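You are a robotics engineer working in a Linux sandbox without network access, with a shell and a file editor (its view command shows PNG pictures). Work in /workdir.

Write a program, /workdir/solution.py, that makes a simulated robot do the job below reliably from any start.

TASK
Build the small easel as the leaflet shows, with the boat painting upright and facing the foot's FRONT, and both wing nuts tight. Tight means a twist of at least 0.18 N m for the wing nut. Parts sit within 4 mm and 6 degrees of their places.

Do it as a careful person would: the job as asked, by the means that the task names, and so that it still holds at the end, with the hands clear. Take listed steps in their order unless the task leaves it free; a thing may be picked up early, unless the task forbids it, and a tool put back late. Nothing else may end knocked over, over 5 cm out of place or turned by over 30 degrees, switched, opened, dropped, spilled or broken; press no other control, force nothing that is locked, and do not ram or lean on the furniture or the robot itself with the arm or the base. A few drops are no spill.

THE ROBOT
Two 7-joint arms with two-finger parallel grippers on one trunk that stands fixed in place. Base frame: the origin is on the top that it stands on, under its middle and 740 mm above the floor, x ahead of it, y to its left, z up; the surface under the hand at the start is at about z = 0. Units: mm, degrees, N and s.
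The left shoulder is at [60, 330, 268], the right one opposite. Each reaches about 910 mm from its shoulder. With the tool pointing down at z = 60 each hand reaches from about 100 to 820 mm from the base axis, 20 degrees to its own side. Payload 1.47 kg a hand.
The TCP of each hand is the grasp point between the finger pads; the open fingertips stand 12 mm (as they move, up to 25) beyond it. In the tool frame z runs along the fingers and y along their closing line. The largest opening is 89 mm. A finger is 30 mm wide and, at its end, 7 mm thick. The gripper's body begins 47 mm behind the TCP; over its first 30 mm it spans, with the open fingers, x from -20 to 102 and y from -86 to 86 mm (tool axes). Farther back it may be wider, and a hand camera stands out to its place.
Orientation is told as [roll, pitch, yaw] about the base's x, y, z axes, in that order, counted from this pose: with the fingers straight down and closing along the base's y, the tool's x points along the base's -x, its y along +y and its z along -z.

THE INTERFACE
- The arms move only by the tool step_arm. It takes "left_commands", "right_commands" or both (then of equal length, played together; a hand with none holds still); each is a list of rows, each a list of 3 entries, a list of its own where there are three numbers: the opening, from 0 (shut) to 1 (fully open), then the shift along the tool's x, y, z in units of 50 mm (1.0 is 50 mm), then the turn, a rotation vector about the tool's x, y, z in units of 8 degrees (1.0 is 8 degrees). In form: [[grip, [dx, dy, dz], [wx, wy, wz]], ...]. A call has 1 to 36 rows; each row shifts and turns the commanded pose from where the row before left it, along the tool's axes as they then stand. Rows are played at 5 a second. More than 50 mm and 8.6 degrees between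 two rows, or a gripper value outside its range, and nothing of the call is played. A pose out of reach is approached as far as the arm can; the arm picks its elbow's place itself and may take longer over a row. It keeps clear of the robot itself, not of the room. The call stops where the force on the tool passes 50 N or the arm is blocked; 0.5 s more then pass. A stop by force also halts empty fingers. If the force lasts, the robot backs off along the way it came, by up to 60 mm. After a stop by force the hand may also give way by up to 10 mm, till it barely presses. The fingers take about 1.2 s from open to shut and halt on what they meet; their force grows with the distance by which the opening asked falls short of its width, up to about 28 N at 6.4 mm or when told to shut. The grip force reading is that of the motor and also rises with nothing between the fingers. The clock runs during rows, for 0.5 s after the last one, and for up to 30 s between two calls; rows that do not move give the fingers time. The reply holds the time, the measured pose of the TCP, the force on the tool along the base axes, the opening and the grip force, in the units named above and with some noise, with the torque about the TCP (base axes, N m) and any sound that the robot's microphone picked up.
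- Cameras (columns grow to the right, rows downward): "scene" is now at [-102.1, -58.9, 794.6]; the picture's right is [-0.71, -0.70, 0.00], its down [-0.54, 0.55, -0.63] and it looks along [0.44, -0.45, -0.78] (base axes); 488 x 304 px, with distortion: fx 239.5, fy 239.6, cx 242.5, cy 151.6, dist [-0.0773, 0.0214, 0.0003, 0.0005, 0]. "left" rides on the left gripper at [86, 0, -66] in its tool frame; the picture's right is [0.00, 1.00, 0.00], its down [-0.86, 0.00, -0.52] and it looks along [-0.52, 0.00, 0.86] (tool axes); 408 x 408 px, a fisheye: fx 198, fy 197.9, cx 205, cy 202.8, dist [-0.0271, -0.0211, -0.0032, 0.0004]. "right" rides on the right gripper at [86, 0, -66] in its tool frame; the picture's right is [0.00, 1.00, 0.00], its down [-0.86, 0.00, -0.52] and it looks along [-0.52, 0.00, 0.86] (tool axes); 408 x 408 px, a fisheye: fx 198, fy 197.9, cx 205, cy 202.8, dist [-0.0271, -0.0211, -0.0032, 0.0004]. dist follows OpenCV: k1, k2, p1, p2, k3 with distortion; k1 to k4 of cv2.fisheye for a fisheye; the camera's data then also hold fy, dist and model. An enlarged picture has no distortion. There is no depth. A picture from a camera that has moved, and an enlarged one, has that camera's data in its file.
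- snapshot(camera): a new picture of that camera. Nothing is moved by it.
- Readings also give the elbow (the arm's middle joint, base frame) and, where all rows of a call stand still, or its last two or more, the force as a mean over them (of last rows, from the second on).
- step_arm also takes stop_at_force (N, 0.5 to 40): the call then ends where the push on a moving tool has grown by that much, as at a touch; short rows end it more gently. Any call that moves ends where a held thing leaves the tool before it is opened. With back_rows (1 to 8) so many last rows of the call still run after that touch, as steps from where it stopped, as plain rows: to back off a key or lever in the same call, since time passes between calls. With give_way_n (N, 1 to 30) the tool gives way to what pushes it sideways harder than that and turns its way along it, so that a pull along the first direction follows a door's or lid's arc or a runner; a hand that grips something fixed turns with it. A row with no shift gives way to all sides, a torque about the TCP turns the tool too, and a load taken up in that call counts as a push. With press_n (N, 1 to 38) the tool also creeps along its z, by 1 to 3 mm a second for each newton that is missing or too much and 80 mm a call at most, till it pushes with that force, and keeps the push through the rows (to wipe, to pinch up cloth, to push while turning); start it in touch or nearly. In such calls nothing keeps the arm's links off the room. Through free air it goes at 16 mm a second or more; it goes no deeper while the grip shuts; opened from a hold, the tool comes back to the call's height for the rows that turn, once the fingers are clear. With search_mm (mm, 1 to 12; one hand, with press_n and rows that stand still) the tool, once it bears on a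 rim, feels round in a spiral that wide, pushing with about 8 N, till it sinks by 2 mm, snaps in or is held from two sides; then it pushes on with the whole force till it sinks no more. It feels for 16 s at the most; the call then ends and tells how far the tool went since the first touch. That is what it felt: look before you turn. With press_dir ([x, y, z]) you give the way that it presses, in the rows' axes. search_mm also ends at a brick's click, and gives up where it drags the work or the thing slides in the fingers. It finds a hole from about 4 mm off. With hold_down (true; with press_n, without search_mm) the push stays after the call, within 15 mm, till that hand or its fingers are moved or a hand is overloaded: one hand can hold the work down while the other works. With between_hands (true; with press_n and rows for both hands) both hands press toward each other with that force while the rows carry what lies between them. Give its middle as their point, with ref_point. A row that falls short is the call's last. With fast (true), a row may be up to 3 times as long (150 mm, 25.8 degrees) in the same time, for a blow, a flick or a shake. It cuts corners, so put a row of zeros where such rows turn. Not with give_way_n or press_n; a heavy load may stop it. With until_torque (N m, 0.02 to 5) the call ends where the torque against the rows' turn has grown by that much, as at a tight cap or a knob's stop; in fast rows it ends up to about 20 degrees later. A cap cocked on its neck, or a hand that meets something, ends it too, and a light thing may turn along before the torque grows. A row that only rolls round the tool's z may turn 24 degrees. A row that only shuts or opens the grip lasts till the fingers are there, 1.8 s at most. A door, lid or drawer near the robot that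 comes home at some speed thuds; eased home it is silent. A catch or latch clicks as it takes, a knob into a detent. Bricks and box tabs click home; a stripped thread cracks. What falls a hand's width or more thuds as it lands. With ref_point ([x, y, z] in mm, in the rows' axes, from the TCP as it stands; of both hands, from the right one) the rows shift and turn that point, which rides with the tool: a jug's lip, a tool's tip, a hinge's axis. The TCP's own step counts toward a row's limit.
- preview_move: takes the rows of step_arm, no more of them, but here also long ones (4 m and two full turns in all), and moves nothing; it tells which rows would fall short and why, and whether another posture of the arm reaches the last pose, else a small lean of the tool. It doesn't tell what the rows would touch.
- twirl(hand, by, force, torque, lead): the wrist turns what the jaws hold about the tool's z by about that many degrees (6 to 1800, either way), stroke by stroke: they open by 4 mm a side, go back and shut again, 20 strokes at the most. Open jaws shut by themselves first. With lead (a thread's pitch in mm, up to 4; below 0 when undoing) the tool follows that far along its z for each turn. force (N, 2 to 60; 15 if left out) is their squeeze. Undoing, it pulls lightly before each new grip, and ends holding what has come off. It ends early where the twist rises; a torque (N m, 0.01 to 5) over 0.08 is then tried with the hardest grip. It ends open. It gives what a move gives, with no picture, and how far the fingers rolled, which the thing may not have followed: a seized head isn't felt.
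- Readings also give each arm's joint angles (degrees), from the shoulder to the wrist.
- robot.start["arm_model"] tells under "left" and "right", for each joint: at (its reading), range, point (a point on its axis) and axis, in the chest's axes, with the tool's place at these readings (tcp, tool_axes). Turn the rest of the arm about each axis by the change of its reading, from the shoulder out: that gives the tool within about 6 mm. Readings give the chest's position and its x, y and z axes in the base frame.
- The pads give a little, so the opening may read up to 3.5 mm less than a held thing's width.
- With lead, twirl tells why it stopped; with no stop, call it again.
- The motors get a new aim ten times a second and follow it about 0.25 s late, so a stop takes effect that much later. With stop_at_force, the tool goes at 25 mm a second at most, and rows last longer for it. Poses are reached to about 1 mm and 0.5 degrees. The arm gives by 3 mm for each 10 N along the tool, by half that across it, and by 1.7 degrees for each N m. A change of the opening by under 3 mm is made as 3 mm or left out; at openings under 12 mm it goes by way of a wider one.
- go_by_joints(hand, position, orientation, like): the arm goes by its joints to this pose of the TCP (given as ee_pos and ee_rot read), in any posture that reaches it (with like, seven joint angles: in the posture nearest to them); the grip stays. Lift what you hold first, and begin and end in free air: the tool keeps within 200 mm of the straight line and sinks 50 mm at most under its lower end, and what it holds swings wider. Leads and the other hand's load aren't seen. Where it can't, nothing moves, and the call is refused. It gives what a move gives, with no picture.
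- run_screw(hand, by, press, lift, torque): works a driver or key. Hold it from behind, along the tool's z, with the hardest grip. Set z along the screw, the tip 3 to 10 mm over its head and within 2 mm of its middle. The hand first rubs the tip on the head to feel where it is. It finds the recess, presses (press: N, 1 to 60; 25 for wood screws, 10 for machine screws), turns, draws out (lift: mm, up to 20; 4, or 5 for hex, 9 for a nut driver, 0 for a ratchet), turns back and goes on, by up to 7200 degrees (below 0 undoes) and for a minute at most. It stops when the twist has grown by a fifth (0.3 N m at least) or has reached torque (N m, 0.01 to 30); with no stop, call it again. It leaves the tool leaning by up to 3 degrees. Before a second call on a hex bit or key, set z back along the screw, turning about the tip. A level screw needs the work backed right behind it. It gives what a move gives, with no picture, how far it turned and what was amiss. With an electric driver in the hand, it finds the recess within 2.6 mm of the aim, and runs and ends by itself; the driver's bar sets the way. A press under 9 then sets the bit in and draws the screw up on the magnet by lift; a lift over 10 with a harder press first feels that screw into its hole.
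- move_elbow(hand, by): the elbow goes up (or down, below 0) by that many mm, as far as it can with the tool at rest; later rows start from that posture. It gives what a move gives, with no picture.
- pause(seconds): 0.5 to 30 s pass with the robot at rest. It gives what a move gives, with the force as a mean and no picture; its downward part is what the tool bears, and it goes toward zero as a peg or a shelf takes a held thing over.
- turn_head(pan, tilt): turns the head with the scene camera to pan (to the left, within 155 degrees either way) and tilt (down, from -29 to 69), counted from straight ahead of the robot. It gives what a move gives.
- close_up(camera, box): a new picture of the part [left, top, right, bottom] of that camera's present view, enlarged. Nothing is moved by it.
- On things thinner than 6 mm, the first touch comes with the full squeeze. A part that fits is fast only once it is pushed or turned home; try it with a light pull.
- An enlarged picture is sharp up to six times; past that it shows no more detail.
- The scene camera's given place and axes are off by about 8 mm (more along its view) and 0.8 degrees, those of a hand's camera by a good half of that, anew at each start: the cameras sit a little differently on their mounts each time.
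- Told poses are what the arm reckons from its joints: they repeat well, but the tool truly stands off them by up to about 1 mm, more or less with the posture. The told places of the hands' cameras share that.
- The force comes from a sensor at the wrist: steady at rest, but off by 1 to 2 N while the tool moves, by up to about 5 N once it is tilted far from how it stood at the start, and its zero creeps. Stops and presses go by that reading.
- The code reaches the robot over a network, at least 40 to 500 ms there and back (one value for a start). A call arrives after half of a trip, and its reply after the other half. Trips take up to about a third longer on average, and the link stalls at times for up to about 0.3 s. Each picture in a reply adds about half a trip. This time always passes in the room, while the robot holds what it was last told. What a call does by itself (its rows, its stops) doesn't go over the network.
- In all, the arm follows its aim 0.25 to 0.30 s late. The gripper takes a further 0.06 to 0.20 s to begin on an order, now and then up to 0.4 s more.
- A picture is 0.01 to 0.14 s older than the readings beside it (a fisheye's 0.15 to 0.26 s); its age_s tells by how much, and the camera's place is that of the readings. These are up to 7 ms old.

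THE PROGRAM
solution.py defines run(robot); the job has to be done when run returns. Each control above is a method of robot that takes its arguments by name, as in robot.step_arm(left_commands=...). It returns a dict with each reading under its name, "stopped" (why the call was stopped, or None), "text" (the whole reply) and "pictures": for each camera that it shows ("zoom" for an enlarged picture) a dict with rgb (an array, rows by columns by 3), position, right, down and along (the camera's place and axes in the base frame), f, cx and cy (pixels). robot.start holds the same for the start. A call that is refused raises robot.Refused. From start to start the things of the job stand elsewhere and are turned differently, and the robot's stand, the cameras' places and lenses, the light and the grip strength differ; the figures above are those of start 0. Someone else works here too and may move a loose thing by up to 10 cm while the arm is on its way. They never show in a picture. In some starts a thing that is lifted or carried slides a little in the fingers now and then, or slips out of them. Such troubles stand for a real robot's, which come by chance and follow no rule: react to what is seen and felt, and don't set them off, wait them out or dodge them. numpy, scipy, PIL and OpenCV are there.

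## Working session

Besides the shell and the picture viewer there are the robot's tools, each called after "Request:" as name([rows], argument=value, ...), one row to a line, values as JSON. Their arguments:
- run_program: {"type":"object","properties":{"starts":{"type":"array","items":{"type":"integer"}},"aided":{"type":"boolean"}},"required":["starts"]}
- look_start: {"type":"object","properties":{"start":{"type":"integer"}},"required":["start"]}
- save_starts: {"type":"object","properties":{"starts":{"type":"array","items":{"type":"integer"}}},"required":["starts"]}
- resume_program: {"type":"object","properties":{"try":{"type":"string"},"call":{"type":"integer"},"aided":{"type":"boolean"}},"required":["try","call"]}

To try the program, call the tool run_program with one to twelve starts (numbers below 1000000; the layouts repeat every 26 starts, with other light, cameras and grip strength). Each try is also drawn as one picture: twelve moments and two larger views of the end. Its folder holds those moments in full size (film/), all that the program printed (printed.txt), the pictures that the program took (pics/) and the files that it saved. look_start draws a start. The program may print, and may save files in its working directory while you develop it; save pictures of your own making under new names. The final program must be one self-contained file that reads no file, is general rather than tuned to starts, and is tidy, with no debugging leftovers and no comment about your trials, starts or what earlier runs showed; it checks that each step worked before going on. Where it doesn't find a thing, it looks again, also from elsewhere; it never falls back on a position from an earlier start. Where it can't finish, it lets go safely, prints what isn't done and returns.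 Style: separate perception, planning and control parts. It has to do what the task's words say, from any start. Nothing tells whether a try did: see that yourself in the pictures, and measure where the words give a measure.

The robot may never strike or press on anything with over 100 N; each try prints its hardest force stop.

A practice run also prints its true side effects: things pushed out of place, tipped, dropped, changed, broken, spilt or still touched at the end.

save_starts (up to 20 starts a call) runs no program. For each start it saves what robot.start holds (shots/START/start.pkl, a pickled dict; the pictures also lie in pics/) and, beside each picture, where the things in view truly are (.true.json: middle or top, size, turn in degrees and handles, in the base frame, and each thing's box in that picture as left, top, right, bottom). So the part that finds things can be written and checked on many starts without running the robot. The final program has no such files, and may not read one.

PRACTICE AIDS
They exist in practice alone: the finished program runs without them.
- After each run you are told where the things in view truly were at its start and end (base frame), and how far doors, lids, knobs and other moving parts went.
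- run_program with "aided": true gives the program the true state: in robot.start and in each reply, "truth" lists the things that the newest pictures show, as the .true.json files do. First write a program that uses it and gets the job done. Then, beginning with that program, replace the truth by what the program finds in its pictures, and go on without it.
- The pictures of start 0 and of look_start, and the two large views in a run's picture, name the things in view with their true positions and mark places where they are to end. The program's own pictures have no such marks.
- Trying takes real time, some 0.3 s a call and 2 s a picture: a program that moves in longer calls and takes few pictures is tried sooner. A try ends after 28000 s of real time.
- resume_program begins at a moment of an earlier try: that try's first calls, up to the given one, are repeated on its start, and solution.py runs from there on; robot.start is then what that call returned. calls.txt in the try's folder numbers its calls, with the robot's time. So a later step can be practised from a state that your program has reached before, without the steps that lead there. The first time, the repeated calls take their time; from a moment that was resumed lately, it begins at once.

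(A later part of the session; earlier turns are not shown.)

```bash
cd /workdir/dev; cat src/j_job.py
```

```text
# ======================================================================================
# The job: the leaflet's steps
# ======================================================================================

PATIENCE = 10    # setbacks in a row, with no step gained, after which the job is given up
LAST_ROLL = 85
TIGHT = 0.3
ASIDE = {RAIL: (60, 40, 25), UPRIGHT: (40, 25), LEDGE: (85, 60, 40), PAINTING: (40, 25), CLAMP: (85, 60, 40),
         HEAD_RAIL: (75, 55, 35), NUT: (40, 25), CUP: (40, 25, 15)}
SOCKET_SHAPES = {UPRIGHT: make_upright().shape.drop_edges(lambda x, y, z: z < 160)}


class Builder(Scout):
    """Puts the easel together, part by part."""

    def __init__(self, robot):
        super().__init__(robot)
        self.tight = []

    def sockets(self, kind, place):
        """The built things that a part goes onto, each with the point of it that the part meets first."""
        if kind in (RAIL, UPRIGHT):
            points = along_x((-SPAN, SPAN), 55, 28) if kind is RAIL else [place[:3, 3] + 22 * Z]
            return [(self.scene.foot, np.array(points))]
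        if kind in (PAINTING, CUP):
            ledge, = self.scene.built(LEDGE)
            points = along_x((-SPAN, SPAN), -3, 12) if kind is PAINTING else [(place[0, 3], -3, 12)]
            return [(ledge, np.array(points))]
        return [(upright, np.array([(0, 0, 222)])) for upright in self.scene.built(UPRIGHT)
                if kind is not NUT or upright.place[0, 3] == place[0, 3]]

    def aim(self, place, target):
        """Look at the sockets from both sides, the part in hand, and tell the pose that the part is to take."""
        arm, kind = self.arm, self.held.kind
        sockets = self.sockets(kind, place)
        turned = pose(axes=(inverse(self.scene.foot.pose) @ target)[:3, :3])
        entry = kind.waiting(target) @ self.hold.tool
        obstacles = self.planner.obstacles([self.held])
        spots = [apply(host.pose, point) + box_corners(box(-20, 20, -20, 20, -20, 14))
                 for host, points in sockets for point in points]
        views = []
        for side in (1, -1):
            for offset, rise in itertools.product(ASIDE[kind], (10, -8)):
                aside = raised(entry, rise) @ shift(y=side * offset)
                if self.planner.is_open(line(arm.tool, aside), arm.posture, self.bulk, obstacles):
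                    self.glide(aside)
                    views += self.pictures(*spots, wide=False)
                    break
        self.glide(entry)
        views = views or self.pictures(*spots, wide=False)
        seen = []
        for host, points in sockets:
            pivot = pose(apply(host.pose, points).mean(0))
            shape = SOCKET_SHAPES.get(host.kind, host.kind.shape)
            others = self.scene.around(host, self.held)
            fit = fit_shape(shape, host.pose, views, [2.5, 2.5, 1, 0.3, 0.3, 0.8], pivot, others)
            note('socket', host, fit, views, pivot, shape)  # DEV
            if fit.support < 0.4:
                raise Setback(f'the {host.kind.name} is not where it was')
            seen += list(apply(fit.pose, points))
            self.scene.move(host, host.kind.level(fit.pose))
        meant = np.vstack([apply(np.eye(4) if host.place is None else host.place, points) for host, points in sockets])
        if len(seen) == 2:
            yaw = bearing(seen[1] - seen[0]) - bearing(meant[1] - meant[0])
        else:
            yaw = bearing((sockets[0][0] if kind is not NUT else self.scene.foot).pose[:3, 0])
        frame = pose(np.mean(seen, 0)) @ turn(Z, yaw) @ pose(-meant.mean(0))
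        return frame @ place @ turned

    def prepare(self):
        """Move whatever lies awkwardly for the steps to come."""
        for _ in range(8):
            transfer = self.planner.preparation()
            if transfer is None:
                break
            with self.wary_of(transfer):
                self.move(transfer)

    @contextlib.contextmanager
    def wary_of(self, transfer):
        """If the transfer fails, make the planner a little shy of its grasp."""
        ends = [T @ transfer.grasp.tool for T in (transfer.thing.pose, transfer.target)]
        try:
            yield
        except Setback:
            self.planner.shunned += [(tool, 0.45) for tool in ends]
            raise

    def build_in(self, kind):
        if not self.scene.loose(kind):
            raise Setback(f'no loose {kind.name} is in sight')
        transfer = self.planner.next_fitting(kind)
        if transfer is None or transfer.cost > Planner.AWKWARD:
            self.prepare()
            transfer = self.planner.next_fitting(kind)
        if transfer is None:
            raise Setback(f'the arm has no way to fit the {kind.name}')
        thing, place = transfer.thing, nearest_place(self.scene, kind, transfer.target)
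        note('plan', kind.name, transfer.grasp.cost, transfer.cost, transfer.opening, transfer.hover.round(), transfer.entry.round())  # DEV
        with self.wary_of(transfer):
            self.take(transfer)
            self.travel(transfer.entry)
            target = self.aim(place, transfer.target)
            self.measure_hold()
            idle_torque = self.arm.torque[2]
            target = self.lower(target)
        if kind is NUT:
            centre = apply(self.arm.aim, inverse(self.hold.tool)[:3, 3] * [1, 0, 1])
            target = pose((*centre[:2], target[2, 3])) @ turn(Z, bearing(thing.pose[:3, 0]))
        thing.pose, thing.place, thing.doubt = target, place, 0.5
        self.held = None
        if kind is NUT:
            self.fasten(thing, idle_torque)
        self.release(42 if kind is NUT else 8)
        self.confirm(thing)

    def sink(self, T, beyond):
        """Lower the held part to so far beyond this pose, or till it touches; tells how far above the pose it is."""
        tool = T @ self.hold.tool
        self.arm.glide(raised(tool, -beyond), step=5, stop_at_force=6)
        self.arm.rest()
        self.check_hold()
        return self.arm.tool[2, 3] - tool[2, 3]

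    def tip_in(self, seat):
        """Start the back rail in its close slots edge first, if there is room to tip it.

        Tells where its seat is then, and how far above that the rail hangs.
        """
        arm, foot = self.arm, self.scene.foot
        obstacles = self.planner.obstacles([self.held, foot])
        sides = [side for side in (1, -1)
                 if self.planner.is_open(tipping(seat, side) @ self.hold.tool, arm.posture, self.bulk, obstacles)]
        for side, along in itertools.product(sides[:1], (0, 0.6, -0.6, 1.2, -1.2, 1.8, -1.8)):
            over, dipped, *righting = tipping(seat @ shift(x=along), side)
            arm.hold_at(over @ self.hold.tool)
            short = self.sink(dipped, 0)
            note('dip', side, along, short)  # DEV
            if short < 1.5:
                arm.follow(np.array(righting) @ self.hold.tool, stop_at_force=8)
                pushed = pose((*righting[-1][:2, 3], seat[2, 3]), seat[:3, :3])
                self.scene.move(foot, pushed @ inverse(seat) @ foot.pose)
                return pushed, righting[-1][2, 3] - seat[2, 3]
            self.glide(over @ self.hold.tool)
            self.measure_hold()
        return seat, RAIL.travel + 4

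    def lower(self, target):
        """Lower the held part onto its seat and tell its pose; where it lands on a rim, feel round in a spiral."""
        arm, kind = self.arm, self.held.kind
        across = unit(arm.tool[:3, 1] * [1, 1, 0])
        self.way_out = [raised(target, kind.travel + 22) @ self.hold.tool, kind.waiting(target) @ self.hold.tool]
        self.glide(self.way_out[0])
        target, height = self.tip_in(target) if kind is RAIL else (target, kind.travel + 4)
        for k in range(12):
            ahead, aside = np.sqrt(k) * np.array([np.cos(2.4 * k), np.sin(2.4 * k)]) * kind.play
            tried = pose(ahead * np.cross(across, Z) + aside * across) @ target @ turn(Z, 0.3 * ((k + 1) % 3 - 1))
            arm.hold_at(raised(tried, height) @ self.hold.tool)
            left = self.sink(tried, 4)
            note('down', pose_twist(inverse(target) @ self.held.pose), arm.force, arm.torque)  # DEV
            if left < min(4, kind.travel / 2):
                self.glide(raised(arm.aim, arm.tool[2, 3] - arm.aim[2, 3]))
                self.measure_hold()
                return target
            self.glide(raised(arm.aim, 4))
            if kind is UPRIGHT and abs(left - kind.travel) < 5:
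                # The touch tells how far down the tenon reaches, so that the picture can tell how it has swung.
                self.hold, left = replace(self.hold, tool=raised(self.hold.tool, left - kind.travel)), kind.travel
                self.measure_hold(SWINGS)
            else:
                self.measure_hold()
            height = left + 4
        raise Setback(f'the {kind.name} does not go down into its place')

    def fasten(self, nut, idle_torque):
        """Run the gripped nut down its stud, half a turn at a time, and tighten it."""
        for _ in range(24):
            if self.arm.roll > LAST_ROLL - 10:
                self.grip_anew(nut)
            if self.turn_on(nut) and self.tighten(nut, idle_torque):
                self.tight.append(nut)
                return
        raise Setback('a wing nut does not come tight')

    def screw(self, nut, angle):
        """Reckon where a nut is after it was turned clockwise by the angle."""
        lowest = (self.scene.foot.pose @ nut.place)[2, 3] - THREAD
        nut.pose = raised(nut.pose @ turn(Z, -angle), max(-PITCH * angle / 360, lowest - nut.pose[2, 3]))

    def turn_on(self, nut):
        """Turn the gripped nut as far as the wrist goes; tells whether it came to bear before that."""
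        arm = self.arm
        axis, roll = pose(nut.pose[:3, 3]), arm.roll
        angles = np.linspace(0, LAST_ROLL - roll, int((LAST_ROLL - roll) / 8) + 2)[1:]
        tools = [axis @ turn(Z, -angle) @ inverse(axis) @ arm.aim for angle in angles]
        stopped = arm.follow(tools, press_n=3, until_torque=0.07)
        self.screw(nut, arm.roll - roll)
        note('stroke', arm.tool[2, 3] - (nut.pose @ NUT.grasps[0].tool)[2, 3], arm.force, arm.torque, arm.roll, bool(stopped))  # DEV
        return bool(stopped)

    def grip_anew(self, nut):
        """Let go of the nut, turn back by half a turn and grip its wings again; higher up if the hub is caught."""
        arm = self.arm
        arm.jaws(46)
        upright = pose(nut.pose[:3, 3] + (NUT.grasps[0].tool[2, 3] + 0.8) * Z, TOOL_DOWN)
        tool = upright @ turn(Z, bearing(-X) - bearing(arm.aim[:3, 0]))
        arm.aim = raised(arm.aim, arm.tool[2, 3] - arm.aim[2, 3])
        if arm.follow([tool @ turn(Z, -angle) for angle in range(0, 181, 20)]):
            raise Setback('the fingers met something beside the wing nut')
        for _ in range(3):
            arm.jaws(0)
            if abs(arm.opening - NUT.grasps[0].width) < 2.5:
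                return
            note('hub', arm.opening)  # DEV
            arm.jaws(46)
            nut.pose = raised(nut.pose, 2)
            self.glide(raised(arm.aim, 2))
        raise Setback('the wings of the nut are not between the fingers')

    def tighten(self, nut, idle_torque):
        """Turn the nut on in small steps, pressing down so that the easel stays put; tells whether it came tight."""
        arm = self.arm
        arm.aim, roll, twist = arm.tool, arm.roll, 0
        arm.play([arm.row()] * 6, press_n=10)
        while twist < TIGHT and arm.roll < roll + 60 and not arm.follow([arm.aim @ turn(Z, 2.5)]):
            arm.rest()
            twist = arm.torque[2] - idle_torque
            note('tighten', arm.force, arm.torque, arm.roll, arm.opening)  # DEV
        self.screw(nut, arm.roll - roll)
        arm.aim = raised(arm.aim, arm.tool[2, 3] - arm.aim[2, 3] - 0.3 * arm.force[2])
        self.glide(raised(arm.aim, 3))
        return twist >= TIGHT

    def refasten(self, nut):
        """Take hold again of a nut that was left slack on its stud, and fasten it."""
        transfer = self.planner.regripping(nut)
        if transfer is None:
            raise Setback('the arm has no way to a slack wing nut')
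        self.reach_round(transfer)
        idle_torque = self.arm.torque[2]
        self.arm.jaws(0)
        nut.pose, nut.doubt = pose((*self.arm.aim[:2, 3], nut.pose[2, 3])) @ turn(Z, bearing(self.arm.aim[:3, 0])), 0.5
        self.fasten(nut, idle_torque)
        self.release(42)

    def confirm(self, part):
        """See that a part which was just let go has stayed in its place; if in doubt, look from all round."""
        placed = part.pose
        seen = self.sight(part, self.arm.tool[:3, 3])
        distance, part.pose = apart(placed, part.pose)[0], placed
        note('confirm', seen, distance)  # DEV
        if not seen or distance > 3:
            self.inspect_easel()

    def inspect_easel(self):
        """Look at the easel from all round, and count as built just those parts that are seen in their places."""
        scene, foot = self.scene, self.scene.foot
        due = [Thing(kind, foot.pose @ place, 0.5, place) for kind in scene.steps_left()[:1] if kind in scene.missing()
               for place in scene.free_places(kind)]
        built = scene.with_riders(foot)
        self.arm.jaws(WIDEST)
        sides = bearing(foot.pose[:3, 1]) + np.array([45, 135, 225, 315])
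        views = self.look_round(np.vstack([part.corners for part in built + due]), 380, sides)
        keep('inspect', views)  # DEV
        fit = measure(foot, views, scene, 4)
        if fit.support < 0.5:
            raise Setback('the easel is not where it was')
        scene.move(foot, FOOT.level(fit.pose))
        astray = []
        for part in [part for part in built if part is not foot] + due:
            seen = seen_in_place(part, views, scene, 0.65 if part in due else 0.35)
            if seen is not None:
                part.pose = foot.pose @ part.place if part.kind is UPRIGHT else seen
                scene += [part] * (part in due)
            elif part in built:
                scene.remove(part)
                astray.append(part.kind.name)
        self.tight = [nut for nut in self.tight if nut.pose[2, 3] < (foot.pose @ nut.place)[2, 3] - THREAD / 2]
        if astray:
            raise Setback('out of place: ' + ', '.join(astray))

    def slack_nuts(self):
        return [nut for nut in self.scene.built(NUT) if nut not in self.tight]

    def work(self):
        """Do what is left of the job, from whatever state a setback has left."""
        self.free_hands()
        self.survey()
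        if len(self.scene.with_riders(self.scene.foot)) > 1 or self.scene.missing():
            self.inspect_easel()
        for nut in self.slack_nuts():
            self.refasten(nut)
        self.prepare()
        for kind in self.scene.steps_left():
            self.build_in(kind)
        self.inspect_easel()
        if self.undone():
            raise Setback('the last look shows work left to do')

    def undone(self):
        return ([f'the {kind.name} is not fitted' for kind in self.scene.steps_left()]
                + ['a wing nut is not tight' for _ in self.slack_nuts()])


def run(robot):
    robot = Spy(robot)  # DEV
    builder = Builder(robot)
    _B[0] = builder  # DEV
    patience, fewest = PATIENCE, len(LEAFLET_STEPS)
    while patience:
        try:
            builder.work()
            break
        except Exception as trouble:    # whatever it was, the next attempt starts from free hands and a fresh look
            out('CRASH', __import__('traceback').format_exc()) if not isinstance(trouble, Setback) else None  # DEV
            print(f'Setback: {trouble}.')
            note('SETBACK', trouble, builder.arm.readings['stopped'], builder.arm.tool[:3, 3], builder.arm.opening)  # DEV
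        left = len(builder.undone())
        patience, fewest = (PATIENCE, left) if left < fewest else (patience - 1, fewest)
    else:
        with contextlib.suppress(Setback, robot.Refused):
            builder.free_hands()
    undone = builder.undone()
    print('Not done: ' + '; '.join(undone) + '.' if undone else 'The easel is built, and both wing nuts are tight.')
```

```bash
cd /workdir/dev; sed -n 305,328p src/g_planning.py; cat lib.py; cat tf.py; cat tq.py; cat ed.py; cat x4.py; cat x3.py; cat aid.py
```

```text
            return None
        if kind is NUT and for_good:
            strain += abs(self.chain.roll(posture) + 90) / 15
        return posture, strain + max(0, 4 - room) / 4

    def wariness(self, tool):
        """A cost for tool poses that have led to trouble before."""
        return sum(cost for T, cost in self.shunned if max(apart(tool, T)) < 6)

    def headroom(self, thing):
        """How far the thing can be lifted straight up."""
        rises = np.arange(0, LIFT + 10, 5)
        room = thing.kind.shape.boxes.at([raised(thing.pose, rise) for rise in rises]).gaps(self.things([thing])[1:])
        room = room.reshape(len(rises), -1).min(1)
        blocked = room < min(room[0], 0) - 1
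        return rises[blocked.argmax()] - 10 if blocked.any() else LIFT

    def picks(self, thing, grasps, obstacles):
        """The grasps by which the thing can be taken, the better ones first, each with what `picking` tells."""
        for grasp in sorted(grasps, key=lambda grasp: grasp.cost):
            tool = thing.pose @ grasp.tool
            pick = self._once(self.picking, tool, obstacles, grasp.width)
            if pick:
                yield grasp, pick[0], pick[1], pick[2] + self.wariness(tool)
import glob as _g
for _f in sorted(_g.glob('/workdir/dev/src/*.py')): exec(compile(open(_f).read(),_f,'exec'))
exec(open('/workdir/dev/aid.py').read())
print=builtins.print; out=lambda *a,**k:builtins.print(*a,**k)
from util import *
import pickle,time
from layouts import truth
def dump(run,n):
    d=pickle.load(open(_g.glob(f'/workdir/runs/{run}*/n{n:03d}_*.pkl')[0],'rb')); d['kind']=KINDS[d['kind']]
    d['views']=[View(p,m,[(hand_shape(round(d['opening'])),T)]) for p,m,T in d['views']]; return d
def start(s): return pickle.load(open(f'/workdir/shots/{s}/start.pkl','rb'))
def worst(pl,tools,bulk,without):
    b=bulk.at(tools); out=[]
    for t in pl.scene:
        if t in without: continue
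        g=b.gaps(t.kind.shape.boxes.at(t.pose,t.doubt)); out.append((round(g.min(),1),t.kind.name,int(g.argmin()%len(bulk.radii))))
    for o,n in((pl.trunk,'trunk'),(TABLE,'table')): g=b.gaps(o); out.append((round(g.min(),1),n,int(g.argmin()%len(bulk.radii))))
    return [(float(a),b,c) for a,b,c in sorted(out)[:2]]
def planner(scene,s=0):
    ch=Chain(start(s),'right'); pl=Planner(ch,trunk_boxes(ch,Chain(start(s),'left')),scene); pl.extend_ground(); return pl
def setup(s):
    scene=Scene(things_of(truth(s)))
    for t in scene: t.doubt=5 if t.kind is LEAFLET else 1
    return scene,planner(scene,s)
def whypick(pl,th,grasps,n=8):
    ob=pl.obstacles([th]); k=0
    for g in sorted(grasps,key=lambda g:g.cost):
        tool=th.pose@g.tool
        if tool[2,2]>-.4: continue
        p=pl.picking(tool,ob,g.width); Q,ok=pl.chain.postures(tool)
        print('  pick %.1f'%g.cost,g.tool[:3,3].round(),'lean %.0f'%np.degrees(np.arcsin(tool[2,0])),p and round(p[2],1),worst(pl,line(raised(tool,55),tool),hand_boxes(g.width+6),[th]),Q[0,0].round(),ok[0,0],pl.arm_room(Q[0,:1],ob).round())
        k+=1
        if k>=n: break
def upto(s,n):
    scene,pl=setup(s); foot=scene.foot
    for kind in LEAFLET_STEPS[:n]:
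        th=max(scene.loose(kind),key=lambda t:t.pose[2,2]); th.place=scene.free_places(kind)[0]; th.pose=foot.pose@th.place
    return scene,pl
def topview(scene,extra=(),k=.45,title=''):
    im=np.full((int(950*k),int(1300*k),3),255,np.uint8); P=lambda p:np.c_[(330-p[:,1])*k,(900-p[:,0])*k].astype(np.int32)
    for r in(300,500,700): cv2.circle(im,tuple(P(np.array([[60,-330]]))[0].tolist()),int(r*k),(220,220,220))
    for t in scene:
        for s in t.kind.shape.solids: cv2.polylines(im,[cv2.convexHull(P(apply(t.pose,s)))],True,(0,0,0),1,cv2.LINE_AA)
    for b,c in extra:
        for F,h in zip(b.frames,b.halves): cv2.polylines(im,[cv2.convexHull(P(apply(F,box_corners(np.c_[-h,h]))))],True,c,1,cv2.LINE_AA)
    cv2.putText(im,title,(5,20),0,.6,(0,0,0)); return im
def ck(run,call=1e9):
    f=open(_g.glob(f'/workdir/runs/{run}*/ck.pkl')[0],'rb'); best=None
    while f.peek(1):
        c,d=pickle.load(f)
        if c<=call: best=d
    scene=Scene(Thing(KINDS[k],T,dd,None if p is None else KINDS[k].places[p]) for k,T,dd,p in best['things'])
    return scene,planner(scene),best
def surveys(): return sorted(_g.glob('/workdir/runs/04[12]_*/survey.pkl'),key=lambda f:int(f.split('start')[1].split('/')[0])%26)
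def survey(f,calibrated=False):
    d=pickle.load(open(f,'rb')); m=d['mount'] if calibrated else None
    V=lambda l:[View(p,m,[(hand_shape(89),T)]) for p,T in l]
    d['start']=int(f.split('start')[1].split('/')[0])
    d['inner']=V(d['inner'][-4:]); d['outer']=V(d['outer']); d['close']=[(KINDS[k],T,V(l)) for k,T,l in d['close']]
    d['things']=[Thing(KINDS[k],T) for k,T in d['things']]
    return d
def kept(run,call=None):
    fs=sorted(_g.glob(f'/workdir/runs/{run}*/k*_inspect.pkl')); f=fs[-1] if call is None else [f for f in fs if int(os.path.basename(f)[1:5])<=call][-1]
    d=pickle.load(open(f,'rb')); scene,pl,c=ck(run,d['call'])
    return scene,[View(p,m,[(hand_shape(round(d['opening'])),T)]) for p,m,T in d['views']]
from lib import *
def fallen(f):
    d=pickle.load(open(f,'rb')); run=f.split('/')[-2]; scene,pl,c=ck(run,d['call'])
    views=[View(p,m,[(hand_shape(round(d['opening'])),T)]) for p,m,T in d['views']]
    return scene,views,[Guess(KINDS[g[0]],*g[1:]) for g in d['more']],d['truth']
if __name__=='__main__':
    rows=[]
    for a in sys.argv[1:]:
        run,call=a.split(':'); scene,views,rivals,tr=fallen(f'/workdir/runs/{run}/k{int(call):04d}_fallen.pkl')
        print(a,[(g.kind.name,g.x,g.y,round(g.yaw),round(float(g.score),2)) for g in rivals],[(t['centre'],t['yaw'],t['tilt']) for t in tr or [] if NAMES.get(t['name']) is rivals[0].kind])
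        t0=time.time(); th=recognise_fallen(rivals,views[1:],scene); print('->',th and th.middle,round(time.time()-t0,1))
        th=th or rivals[0].thing()
        ims=[draw(v,[(th.kind.shape,th.pose)],1,scene.around()) for v in views[1:5]]; rows+=ims+[ims[0]*0]*(4-len(ims))
    save('m.png',grid(rows,4))
# seen_in_place on all kept inspections
from lib import *
import glob as _g,io,contextlib
from multiprocessing import Pool
def job(f):
    run=f.split('/')[-2]; call=int(os.path.basename(f)[1:5]); scene,views=kept(run,call); foot=scene.foot
    fit=measure(foot,views,scene,4); scene.move(foot,FOOT.level(fit.pose)); out=[]
    for p in scene.with_riders(foot):
        if p is foot: continue
        o=io.StringIO()
        with contextlib.redirect_stdout(o): s=seen_in_place(p,views,scene,.35)
        if s is None or p.kind is PAINTING: out.append(('' if s is not None else 'LOST ')+o.getvalue().strip())
        if s is not None: p.pose=s
    return f'{run} {call} '+' | '.join(out)
cv2.setNumThreads(1)
fs=[f for a in sys.argv[1:] for f in sorted(_g.glob(f'/workdir/runs/{a}*/k*_inspect.pkl'))]
with Pool(2) as p:
    for o in p.imap(job,fs): print(o[:250],flush=True)
def sub(f,a,b,n=1):
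    f='/workdir/dev/'+f; s=open(f).read(); assert a in s,(f,a); open(f,'w').write(s.replace(a,b,n))
def cut(f,a,b,new):
    f='/workdir/dev/'+f; s=open(f).read(); i=s.index(a); j=s.index(b,i) if b else len(s); open(f,'w').write(s[:i]+new+s[j:])
A,B,C,D,E,F,G,H,I,J='src/a_geometry.py src/b_shapes.py src/c_catalogue.py src/d_vision.py src/e_search.py src/f_kinematics.py src/g_planning.py src/h_control.py src/i_worker.py src/j_job.py'.split()
def run(robot):
    b=aided_setup(robot); b.tight=b.scene.built(NUT); b.overviews=[1]
    for _ in range(4):
        try: b.work(); break
        except Setback as e: print(f'Setback: {e}'); note('SETBACK',e,b.arm.readings['stopped'])
    print('Not done',b.undone())
ATTEMPTS=10
DROP+=[('back rail',150,25),('upright',150,0),('canvas clamp',150,35),('head rail',150,0),('dipper cup',150,30),('dipper cup',150,0)]

NAMES={'canvas clamp':CLAMP,'canvas holder':HOLDER,'dipper cup':CUP,'easel foot':FOOT,'easel ledge':LEDGE,'easel upright':UPRIGHT,'head rail':HEAD_RAIL,'leaflet':LEAFLET,'notched back rail':RAIL,'small boat painting':PAINTING,'wing nut':NUT}
def things_of(tr):
    out=[]
    for t in tr:
        k=NAMES.get(t['name'])
        if k is None: continue
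        x,y,z=t['centre']
        if k is LEAFLET: out.append(Thing(k,shift(x,y)@turn(Z,t['yaw']),5)); continue
        T=k.resting(x,y,t['yaw']+90*(k is UPRIGHT),1 if (k is NUT and t['tilt']>45) else 0)
        if k is PAINTING: T=raised(T,8)
        out.append(Thing(k,T,1.5))
    return out
np.set_printoptions(precision=2,suppress=True,linewidth=170)
_n=[0]
import builtins
def out(*a,**k):
    k.pop('flush',None)
    with open('log.txt','a') as f: builtins.print(*a,file=f,**k)
def print(*a,**k):
    out(*a,**k)
    if str(a[0] if a else '').startswith(('Setback','Not done','The easel')): builtins.print(f'[{_calls[0]}]',*a,**k)
def draw(view,items,k=1.5,others=()):
    im=cv2.resize(view.rgb,None,fx=k,fy=k,interpolation=cv2.INTER_CUBIC)
    for sh,T in items:
        sc=EdgeScan(view,sh,T,T,2,others)
        if sc.count:
            for p,o in zip(sc.pixels,sc.outline): cv2.circle(im,tuple(np.round((p*k+(k-1)/2)*8).astype(int)),7,(0,255,0) if o else (0,128,255),-1,cv2.LINE_AA,3)
    return im
KINDS=[FOOT,RAIL,UPRIGHT,LEDGE,PAINTING,CLAMP,HEAD_RAIL,NUT,CUP,HOLDER,LEAFLET]
DUMP=True; RESUME=None; _B=[None]; _calls=[0]
class Spy:
    def __init__(s,r): s._r=r; s.start=r.start; s.Refused=r.Refused
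    def __getattr__(s,k):
        f=getattr(s._r,k)
        def g(**a):
            try: return f(**a)
            finally: _calls[0]+=1
        return g
def checkpoint():
    import pickle
    b=_B[0]
    if b is None: return
    d=dict(things=[(KINDS.index(t.kind),t.pose,t.doubt,None if t.place is None else [i for i,P in enumerate(t.kind.places) if P is t.place][0]) for t in b.scene],
      mount=b.arm.mount,grip=b.arm.grip,held=None if b.held is None else b.scene.index(b.held),hold=None if b.hold is None else vars(b.hold),
      extra={k:v for k,v in vars(b).items() if isinstance(v,(np.ndarray,float,int))},table=b.planner.ground,gains=b.arm.gains,lens={k:v for k,v in b.arm.lens.picture.items() if k!='rgb'})
    with open('ck.pkl','ab') as f: pickle.dump((_calls[0],d),f)
def restore(robot,d):
    robot.start['pictures']={'right':dict(d['lens'],rgb=np.zeros((408,408,3),np.uint8)),'left':dict(d['lens'],rgb=np.zeros((408,408,3),np.uint8))}
    b=Builder(robot); _B[0]=b
    b.scene+=[Thing(KINDS[k],T,dd,None if p is None else KINDS[k].places[p]) for k,T,dd,p in d['things']]
    b.arm.gains=d.get('gains',np.ones(3)); b.arm.mount,b.arm.grip=d['mount'],d['grip']; vars(b).update(d['extra'])
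    if d['table'] is not None: b.planner.ground=d['table']
    if d['held'] is not None: b.held,b.hold=b.scene[d['held']],Grasp(**d['hold'])
    return b
def note(tag,*a):
    checkpoint(); out(f'[{_calls[0]}]',end=' ')
    if len(a)>1 and isinstance(a[1],Fit):
        th,fit,views=a[:3]; P=a[3] if len(a)>3 else pose(th.middle); sh=a[4] if len(a)>4 else th.kind.shape
        _n[0]+=1
        out(f'{tag}#{_n[0]}',th.kind.name,'sup %.2f n %d'%(fit.support,fit.points),pose_twist(inverse(P)@fit.pose@inverse(th.pose)@P),flush=True)
        if tag in('hold','SLID') and DUMP:
            for t in _B[0].arm.readings.get('truth',[]):
                if NAMES.get(t['name']) is th.kind and np.linalg.norm(t['centre']-th.middle)<20: print('    truth-fit',(t['centre']-apply(fit.pose,th.kind.shape.middle))@P[:3,:3])
        if DUMP:
            import pickle; pickle.dump(dict(kind=KINDS.index(th.kind),guess=th.pose,fit=fit.pose,pivot=P,views=[(v.picture,v.mount,v.blockers[0][1] if v.blockers else None) for v in views],opening=_B[0].arm.opening),open(f'n{_n[0]:03d}_{tag}.pkl','wb'))
        ims=[draw(v,[(sh,fit.pose)]) for v in views[:4]]
        if ims: cv2.imwrite(f'n{_n[0]:03d}_{tag}.jpg',np.hstack(ims)[:,:,::-1])
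    else: out(tag,*[round(float(x),2) if isinstance(x,(float,np.floating)) else x for x in a],flush=True)
def aided_setup(robot):
    """both arms up, left parked, things from the truth"""
    robot=Spy(robot)
    if RESUME:
        import pickle,base64; _calls[0],d=pickle.loads(base64.b64decode(RESUME)); return restore(robot,d)
    b=_B[0]=Builder(robot); L=Arm(robot,'left'); tr={}
    def add(r):
        for t in r.get('truth',[]): tr[(t['name'],round(t['centre'][0]/10),round(t['centre'][1]/10))]=t
    add(robot.start)
    L.glide(raised(L.tool,50)); L.swing(PARKED)
    b.arm.readings=L.readings; b.arm.glide(raised(b.arm.tool,50))
    b.arm.swing(b.arm.chain.postures(pose((400,-250,380),TOOL_DOWN)@turn(Z,180))[0][0,0])
    add(robot.snapshot(camera='right')); add(robot.snapshot(camera='scene')); add(robot.snapshot(camera='left'))
    b.scene+=things_of(tr.values()); b.planner.extend_ground(); print(len(b.scene),'things')
    return b
def keep(tag,views,more=None):
    import pickle; checkpoint()
    pickle.dump(dict(more=more,truth=_B[0].arm.readings.get('truth'),call=_calls[0],views=[(v.picture,v.mount,v.blockers[0][1] if v.blockers else None) for v in views],opening=_B[0].arm.opening),open(f'k{_calls[0]:04d}_{tag}.pkl','wb'))

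DROP=[]; _rng=[None]
def drop_test(b,tr):
    """emulate a slip: DROP holds (kind name, farthest way, tilt)"""
    hit=[d for d in DROP if d[0]==tr.thing.kind.name]
    if not hit: return
    DROP.remove(hit[0]); _,far,tilt=hit[0]; arm=b.arm
    if _rng[0] is None: _rng[0]=np.random.default_rng(int(arm.lens.rgb.sum()))
    r=_rng[0]
    dep,postures,arr=b.planner.way(arm.posture,tr.entry,b.bulk,b.planner.obstacles([b.held]),True)
    q=[arm.chain.solve(dep,arm.posture)[0][0],*postures]
    tools=np.vstack([line(arm.aim,dep,3)]+[arm.chain.forward(np.linspace(a,c,60))[0] for a,c in zip(q,q[1:])])
    s=np.r_[0,np.cumsum([max(apart(a,c)[0],2.5*apart(a,c)[1]) for a,c in zip(tools,tools[1:])])]
    at=r.uniform(far/4,far); pick=lambda a,c:[tools[min(np.searchsorted(s,x),len(s)-1)] for x in np.arange(a,c,14)]
    if arm.follow(pick(0,at)): raise Setback('harness blocked')
    lean=turn(X,r.choice([-1,1])*tilt)
    if tilt: arm.glide(raised(arm.aim,20)@lean)
    note('DROP',tr.thing.kind.name,apply(arm.tool@inverse(b.hold.tool),tr.thing.kind.shape.middle).round())
    arm.grip=min(1,(arm.opening+14)/WIDEST)
    arm.follow([raised(T,20*bool(tilt))@lean for T in pick(at,at+55)]); arm.rest(); arm.jaws(0)
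    r=arm.robot.snapshot(camera='right')
    print('   truth',[(t['centre'],t['yaw'],t['tilt']) for t in r.get('truth',[]) if NAMES.get(t['name']) is tr.thing.kind])
    b.check_hold()
```

```bash
cd /workdir/dev; cat src/a_geometry.py src/b_shapes.py; nproc; ls /workdir/tries 2>/dev/null | tail -15; ls /workdir
```

```text
"""Build the small easel from its loose parts, in the order of its leaflet.

Perception  The right hand's camera looks over the table. The things are found on a map made of its
            pictures, and their poses come from fitting their edges in enlarged pictures.
Planning    Grasps, postures and free ways are chosen among boxes that stand for the things and the
            robot. The steps are rehearsed in thought, so that what lies awkwardly is moved first.
Control     The right arm takes each part, looks at its seat, lowers it by touch and checks it. The left
            arm stays parked unless a part has to be rolled over. After a setback the hands are freed,
            the table is looked over again, and the work goes on from what is seen.
"""

import contextlib
import functools
import itertools
import warnings
from dataclasses import dataclass, field, replace

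import cv2
import numpy as np
from scipy.optimize import least_squares, linprog
from scipy.sparse.csgraph import dijkstra
from scipy.spatial import ConvexHull
from scipy.spatial.transform import Rotation

warnings.filterwarnings('ignore', 'Gimbal lock')    # any of the angles that give the same orientation will do

# ======================================================================================
# Geometry. Poses are 4 x 4 matrices; lengths are in mm and angles in degrees.
# ======================================================================================

X, Y, Z = np.eye(3)
TOOL_DOWN = np.diag([-1.0, 1.0, -1.0])


def unit(v):
    v = np.asarray(v, float)
    return v / (np.linalg.norm(v, axis=-1, keepdims=True) + 1e-12)


def pose(place=(0, 0, 0), axes=None):
    T = np.eye(4)
    T[:3, 3] = place
    if axes is not None:
        T[:3, :3] = axes
    return T


def shift(x=0.0, y=0.0, z=0.0):
    return pose((x, y, z))


def turn(axis, degrees=1.0):
    return pose(axes=Rotation.from_rotvec(np.asarray(axis, float) * degrees, degrees=True).as_matrix())


def inverse(T):
    return pose(-T[:3, :3].T @ T[:3, 3], T[:3, :3].T)


def apply(T, points):
    return np.asarray(points, float) @ T[:3, :3].T + T[:3, 3]


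def rotation_vector(T):
    return Rotation.from_matrix(T[:3, :3]).as_rotvec(degrees=True)


def twist_pose(twist):
    """The pose for a small motion given as three shifts and a rotation vector."""
    return pose(twist[:3], turn(twist[3:])[:3, :3])


def pose_twist(T):
    return np.r_[T[:3, 3], rotation_vector(T)]


def apart(A, B):
    """The distance and the angle between two poses."""
    return np.linalg.norm(A[:3, 3] - B[:3, 3]), np.linalg.norm(rotation_vector(inverse(A) @ B))


def between(A, B, share):
    place = A[:3, 3] + share * (B[:3, 3] - A[:3, 3])
    return pose(place, (A @ turn(rotation_vector(inverse(A) @ B), share))[:3, :3])


def bearing(v):
    return np.degrees(np.arctan2(v[1], v[0]))


def box(x0, x1, y0, y1, z0, z1):
    return np.array([sorted((x0, x1)), sorted((y0, y1)), sorted((z0, z1))], float)


def box_corners(b):
    return np.array(list(itertools.product(*b)))


def both_sides(*boxes):
    """The boxes and their mirror images about x = 0."""
    return list(boxes) + [box(*-b[0], *b[1], *b[2]) for b in boxes]


def ring(radius, z, x=0.0, y=0.0, count=16):
    a = np.arange(count) * 2 * np.pi / count
    return np.c_[x + radius * np.cos(a), y + radius * np.sin(a), np.full(count, z)]


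# ======================================================================================
# Shapes: what the things look like and how much room they take
# ======================================================================================

@dataclass
class Boxes:
    """Rounded boxes, each with a frame, half sizes and a radius by which it is swollen."""

    frames: np.ndarray
    halves: np.ndarray
    radii: np.ndarray

    @classmethod
    def of(cls, boxes, frame=np.eye(4), radius=0.0):
        boxes = np.reshape(boxes, (-1, 3, 2))
        frames = np.reshape([frame @ pose(middle) for middle in boxes.mean(2)], (-1, 4, 4))
        return cls(frames, (boxes[..., 1] - boxes[..., 0]) / 2, np.full(len(boxes), float(radius)))

    def __add__(self, other):
        return Boxes(*(np.concatenate(pair) for pair in zip(vars(self).values(), vars(other).values())))

    def __getitem__(self, rows):
        return Boxes(*(values[rows] for values in vars(self).values()))

    def at(self, poses, swell=0.0):
        """A copy of the boxes at each of the poses."""
        poses = np.reshape(poses, (-1, 1, 4, 4))
        return Boxes((poses @ self.frames).reshape(-1, 4, 4), np.tile(self.halves, (len(poses), 1)),
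                     np.tile(self.radii + swell, len(poses)))

    def gaps(self, other, horizon=40.0):
        """For each box the least distance to any of the others, by the test of separating axes."""
        offsets = self.frames[:, None, :3, 3] - other.frames[:, :3, 3]
        offsets = np.einsum('mnk,nkj->mnj', offsets, other.frames[:, :3, :3])
        rough = np.linalg.norm(np.maximum(np.abs(offsets) - other.halves, 0), axis=2) - other.radii
        mine, theirs = np.nonzero(rough < horizon + (np.linalg.norm(self.halves, axis=1) + self.radii)[:, None])
        a, b, t = other.halves[theirs], self.halves[mine], offsets[mine, theirs]
        R = other.frames[theirs, :3, :3].transpose(0, 2, 1) @ self.frames[mine, :3, :3]
        size = np.abs(R)
        by_first = np.abs(t) - a - np.einsum('kij,kj->ki', size, b)
        by_second = np.abs(np.einsum('ki,kij->kj', t, R)) - b - np.einsum('ki,kij->kj', a, size)
        u, v = [1, 2, 0], [2, 0, 1]
        by_edges = (np.abs(t[:, v, None] * R[:, u] - t[:, u, None] * R[:, v])
                    - a[:, u, None] * size[:, v] - a[:, v, None] * size[:, u]
                    - b[:, None, u] * size[:, :, v] - b[:, None, v] * size[:, :, u])
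        by_edges = np.where(size < 0.999, by_edges / np.sqrt(np.maximum(1 - R * R, 1e-6)), -np.inf)
        found = np.c_[by_first, by_second, by_edges.reshape(-1, 9)].max(1) - self.radii[mine] - other.radii[theirs]
        least = np.full(len(self.radii), horizon)
        np.minimum.at(least, mine, found)
        return least


def capsules(starts, ends, radii):
    along = unit(ends - starts)
    across = unit(np.cross(along, [0.3, 0.5, 0.81]))
    frames = np.tile(np.eye(4), (len(starts), 1, 1))
    frames[:, :3] = np.stack([across, np.cross(along, across), along, (starts + ends) / 2], -1)
    return Boxes(frames, np.outer(np.linalg.norm(ends - starts, axis=1) / 2, Z), np.zeros(len(starts)) + radii)


class Shape:
    """Convex solids, with points along their edges for matching against pictures.

    A row of `edges` holds a point, its tangent, the normals of the two faces that meet
    there, its kind, and whether it is of a warm colour, as `warm` stood when it was added.
    """

    RIDGE, GROOVE, ROUND, PRINT = range(4)

    def __init__(self, spacing=2.5, warm=True):
        self.spacing, self.warm = spacing, warm
        self.edges = np.zeros((0, 14))
        self.solids = []
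        self.planes = []
        self.boxes = Boxes.of([])

    @classmethod
    def of(cls, boxes):
        shape = cls()
        for frame, half in zip(boxes.frames, boxes.halves + boxes.radii[:, None]):
            shape.add_solid(box_corners(np.c_[-half, half]), frame)
        return shape

    def add_solid(self, corners, frame=np.eye(4)):
        self.boxes += Boxes.of(np.c_[np.min(corners, 0), np.max(corners, 0)], frame)
        corners = apply(frame, corners)
        self.solids.append(corners)
        self.planes.append(np.unique(ConvexHull(corners).equations.round(5), axis=0))
        return self

    def add_line(self, a, b, first, second, kind=RIDGE):
        a, b = np.asarray(a, float), np.asarray(b, float)
        length = np.linalg.norm(b - a)
        count = int(np.clip(length / self.spacing, min(length / 1.5, 6), 45))
        if length > 2.5:
            inset = min(1.5, length / 4) / length
            points = a + np.linspace(inset, 1 - inset, count)[:, None] * (b - a)
            rest = np.r_[unit(b - a), unit(first), unit(second), kind, self.warm and kind != self.PRINT]
            self.edges = np.vstack([self.edges, np.c_[points, np.tile(rest, (count, 1))]])
        return self

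    def add_blocks(self, blocks, holes=()):
        """The union of the boxes in `blocks`, less the boxes in `holes`."""
        cuts = [np.unique([b[k] for b in list(blocks) + list(holes)]) for k in range(3)]
        middles = np.stack(np.meshgrid(*[(c[1:] + c[:-1]) / 2 for c in cuts], indexing='ij'), -1)

        def within(boxes):
            return sum(((middles > b[:, 0]) & (middles < b[:, 1])).all(-1) for b in boxes) > 0

        filled = np.pad(within(blocks) & ~np.bool_(within(holes)), 1)
        for k in range(3):
            i, j = (k + 1) % 3, (k + 2) % 3
            cells = filled.transpose(i, j, k)
            for a, b in itertools.product(range(len(cuts[i])), range(len(cuts[j]))):
                around = [tuple(cells[a:a + 2, b:b + 2, c + 1].ravel()) for c in range(len(cuts[k]) - 1)]
                for quarters, run in itertools.groupby(enumerate(around), key=lambda item: item[1]):
                    if sum(quarters) % 2:
                        run = [c for c, _ in run]
                        ridge = sum(quarters) == 1
                        odd = quarters.index(ridge)
                        sign = 1 if ridge else -1
                        ends = np.zeros((2, 3))
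                        ends[:, i], ends[:, j], ends[:, k] = cuts[i][a], cuts[j][b], cuts[k][[run[0], run[-1] + 1]]
                        self.add_line(*ends, np.eye(3)[i] * sign * (1 - odd // 2 * 2),
                                      np.eye(3)[j] * sign * (1 - odd % 2 * 2), self.RIDGE if ridge else self.GROOVE)
        for b in blocks:
            self.add_solid(box_corners(b))
        return self

    def add_circle(self, radius, z, facing, outward=1, x=0.0, y=0.0):
        """The rim where a level face (facing up: 1, down: -1) meets a round wall."""
        count = int(np.clip(radius * 5, 16, 48))
        radial = ring(1, 0, count=count)
        rows = np.c_[ring(radius, z, x, y, count), np.cross(Z, radial), np.tile(Z * facing, (count, 1)),
                     radial * outward, np.tile([self.RIDGE, self.warm], (count, 1))]
        self.edges = np.vstack([self.edges, rows])
        return self

    def add_cylinder(self, radius, z0, z1, rims=(-1, 1)):
        sides = ring(1, 0, count=24)
        half = turn(Z, 7.5)
        for side in sides:
            self.add_line(side * radius + Z * z0, side * radius + Z * z1,
                          apply(half, side), apply(inverse(half), side), self.ROUND)
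        for facing in rims:
            self.add_circle(radius, z1 if facing > 0 else z0, facing)
        return self.add_solid(np.vstack([ring(radius, z, count=12) for z in (z0, z1)]))

    def add_hull(self, corners):
        hull = ConvexHull(corners)
        normals = hull.equations[:, :3]
        for face, neighbours in enumerate(hull.neighbors):
            for k, other in enumerate(neighbours):
                if other > face and normals[face] @ normals[other] < 0.99:
                    self.add_line(*hull.points[np.delete(hull.simplices[face], k)], normals[face], normals[other])
        return self.add_solid(corners)

    def add_print(self, corners, normal):
        for a, b in zip(corners, np.roll(corners, -1, 0)):
            self.add_line(a, b, normal, normal, self.PRINT)
        return self

    def drop_edges(self, unwanted):
        self.edges = self.edges[~unwanted(*self.edges[:, :3].T)]
        return self

    @property
    def corners(self):
        return np.vstack(self.solids)

    @property
    def middle(self):
        return (self.corners.min(0) + self.corners.max(0)) / 2

    def hides(self, points, eye):
        """Which of the points lie behind a solid as seen from the eye (all in the shape's frame)."""
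        hidden = np.zeros(len(points), bool)
        rays = eye - points
        for planes in self.planes:
            height = points @ planes[:, :3].T + planes[:, 3] + 0.15
            rate = rays @ planes[:, :3].T
            crossing = -height / np.where(np.abs(rate) < 1e-9, 1e-9, rate)
            enter = np.where(rate < -1e-9, crossing, 0).max(1)
            leave = np.where(rate > -1e-9, crossing, 1).min(1)
            hidden |= enter < leave
        return hidden
2
dev
lst.py
pics
runs
shots
solution.py
start0
```

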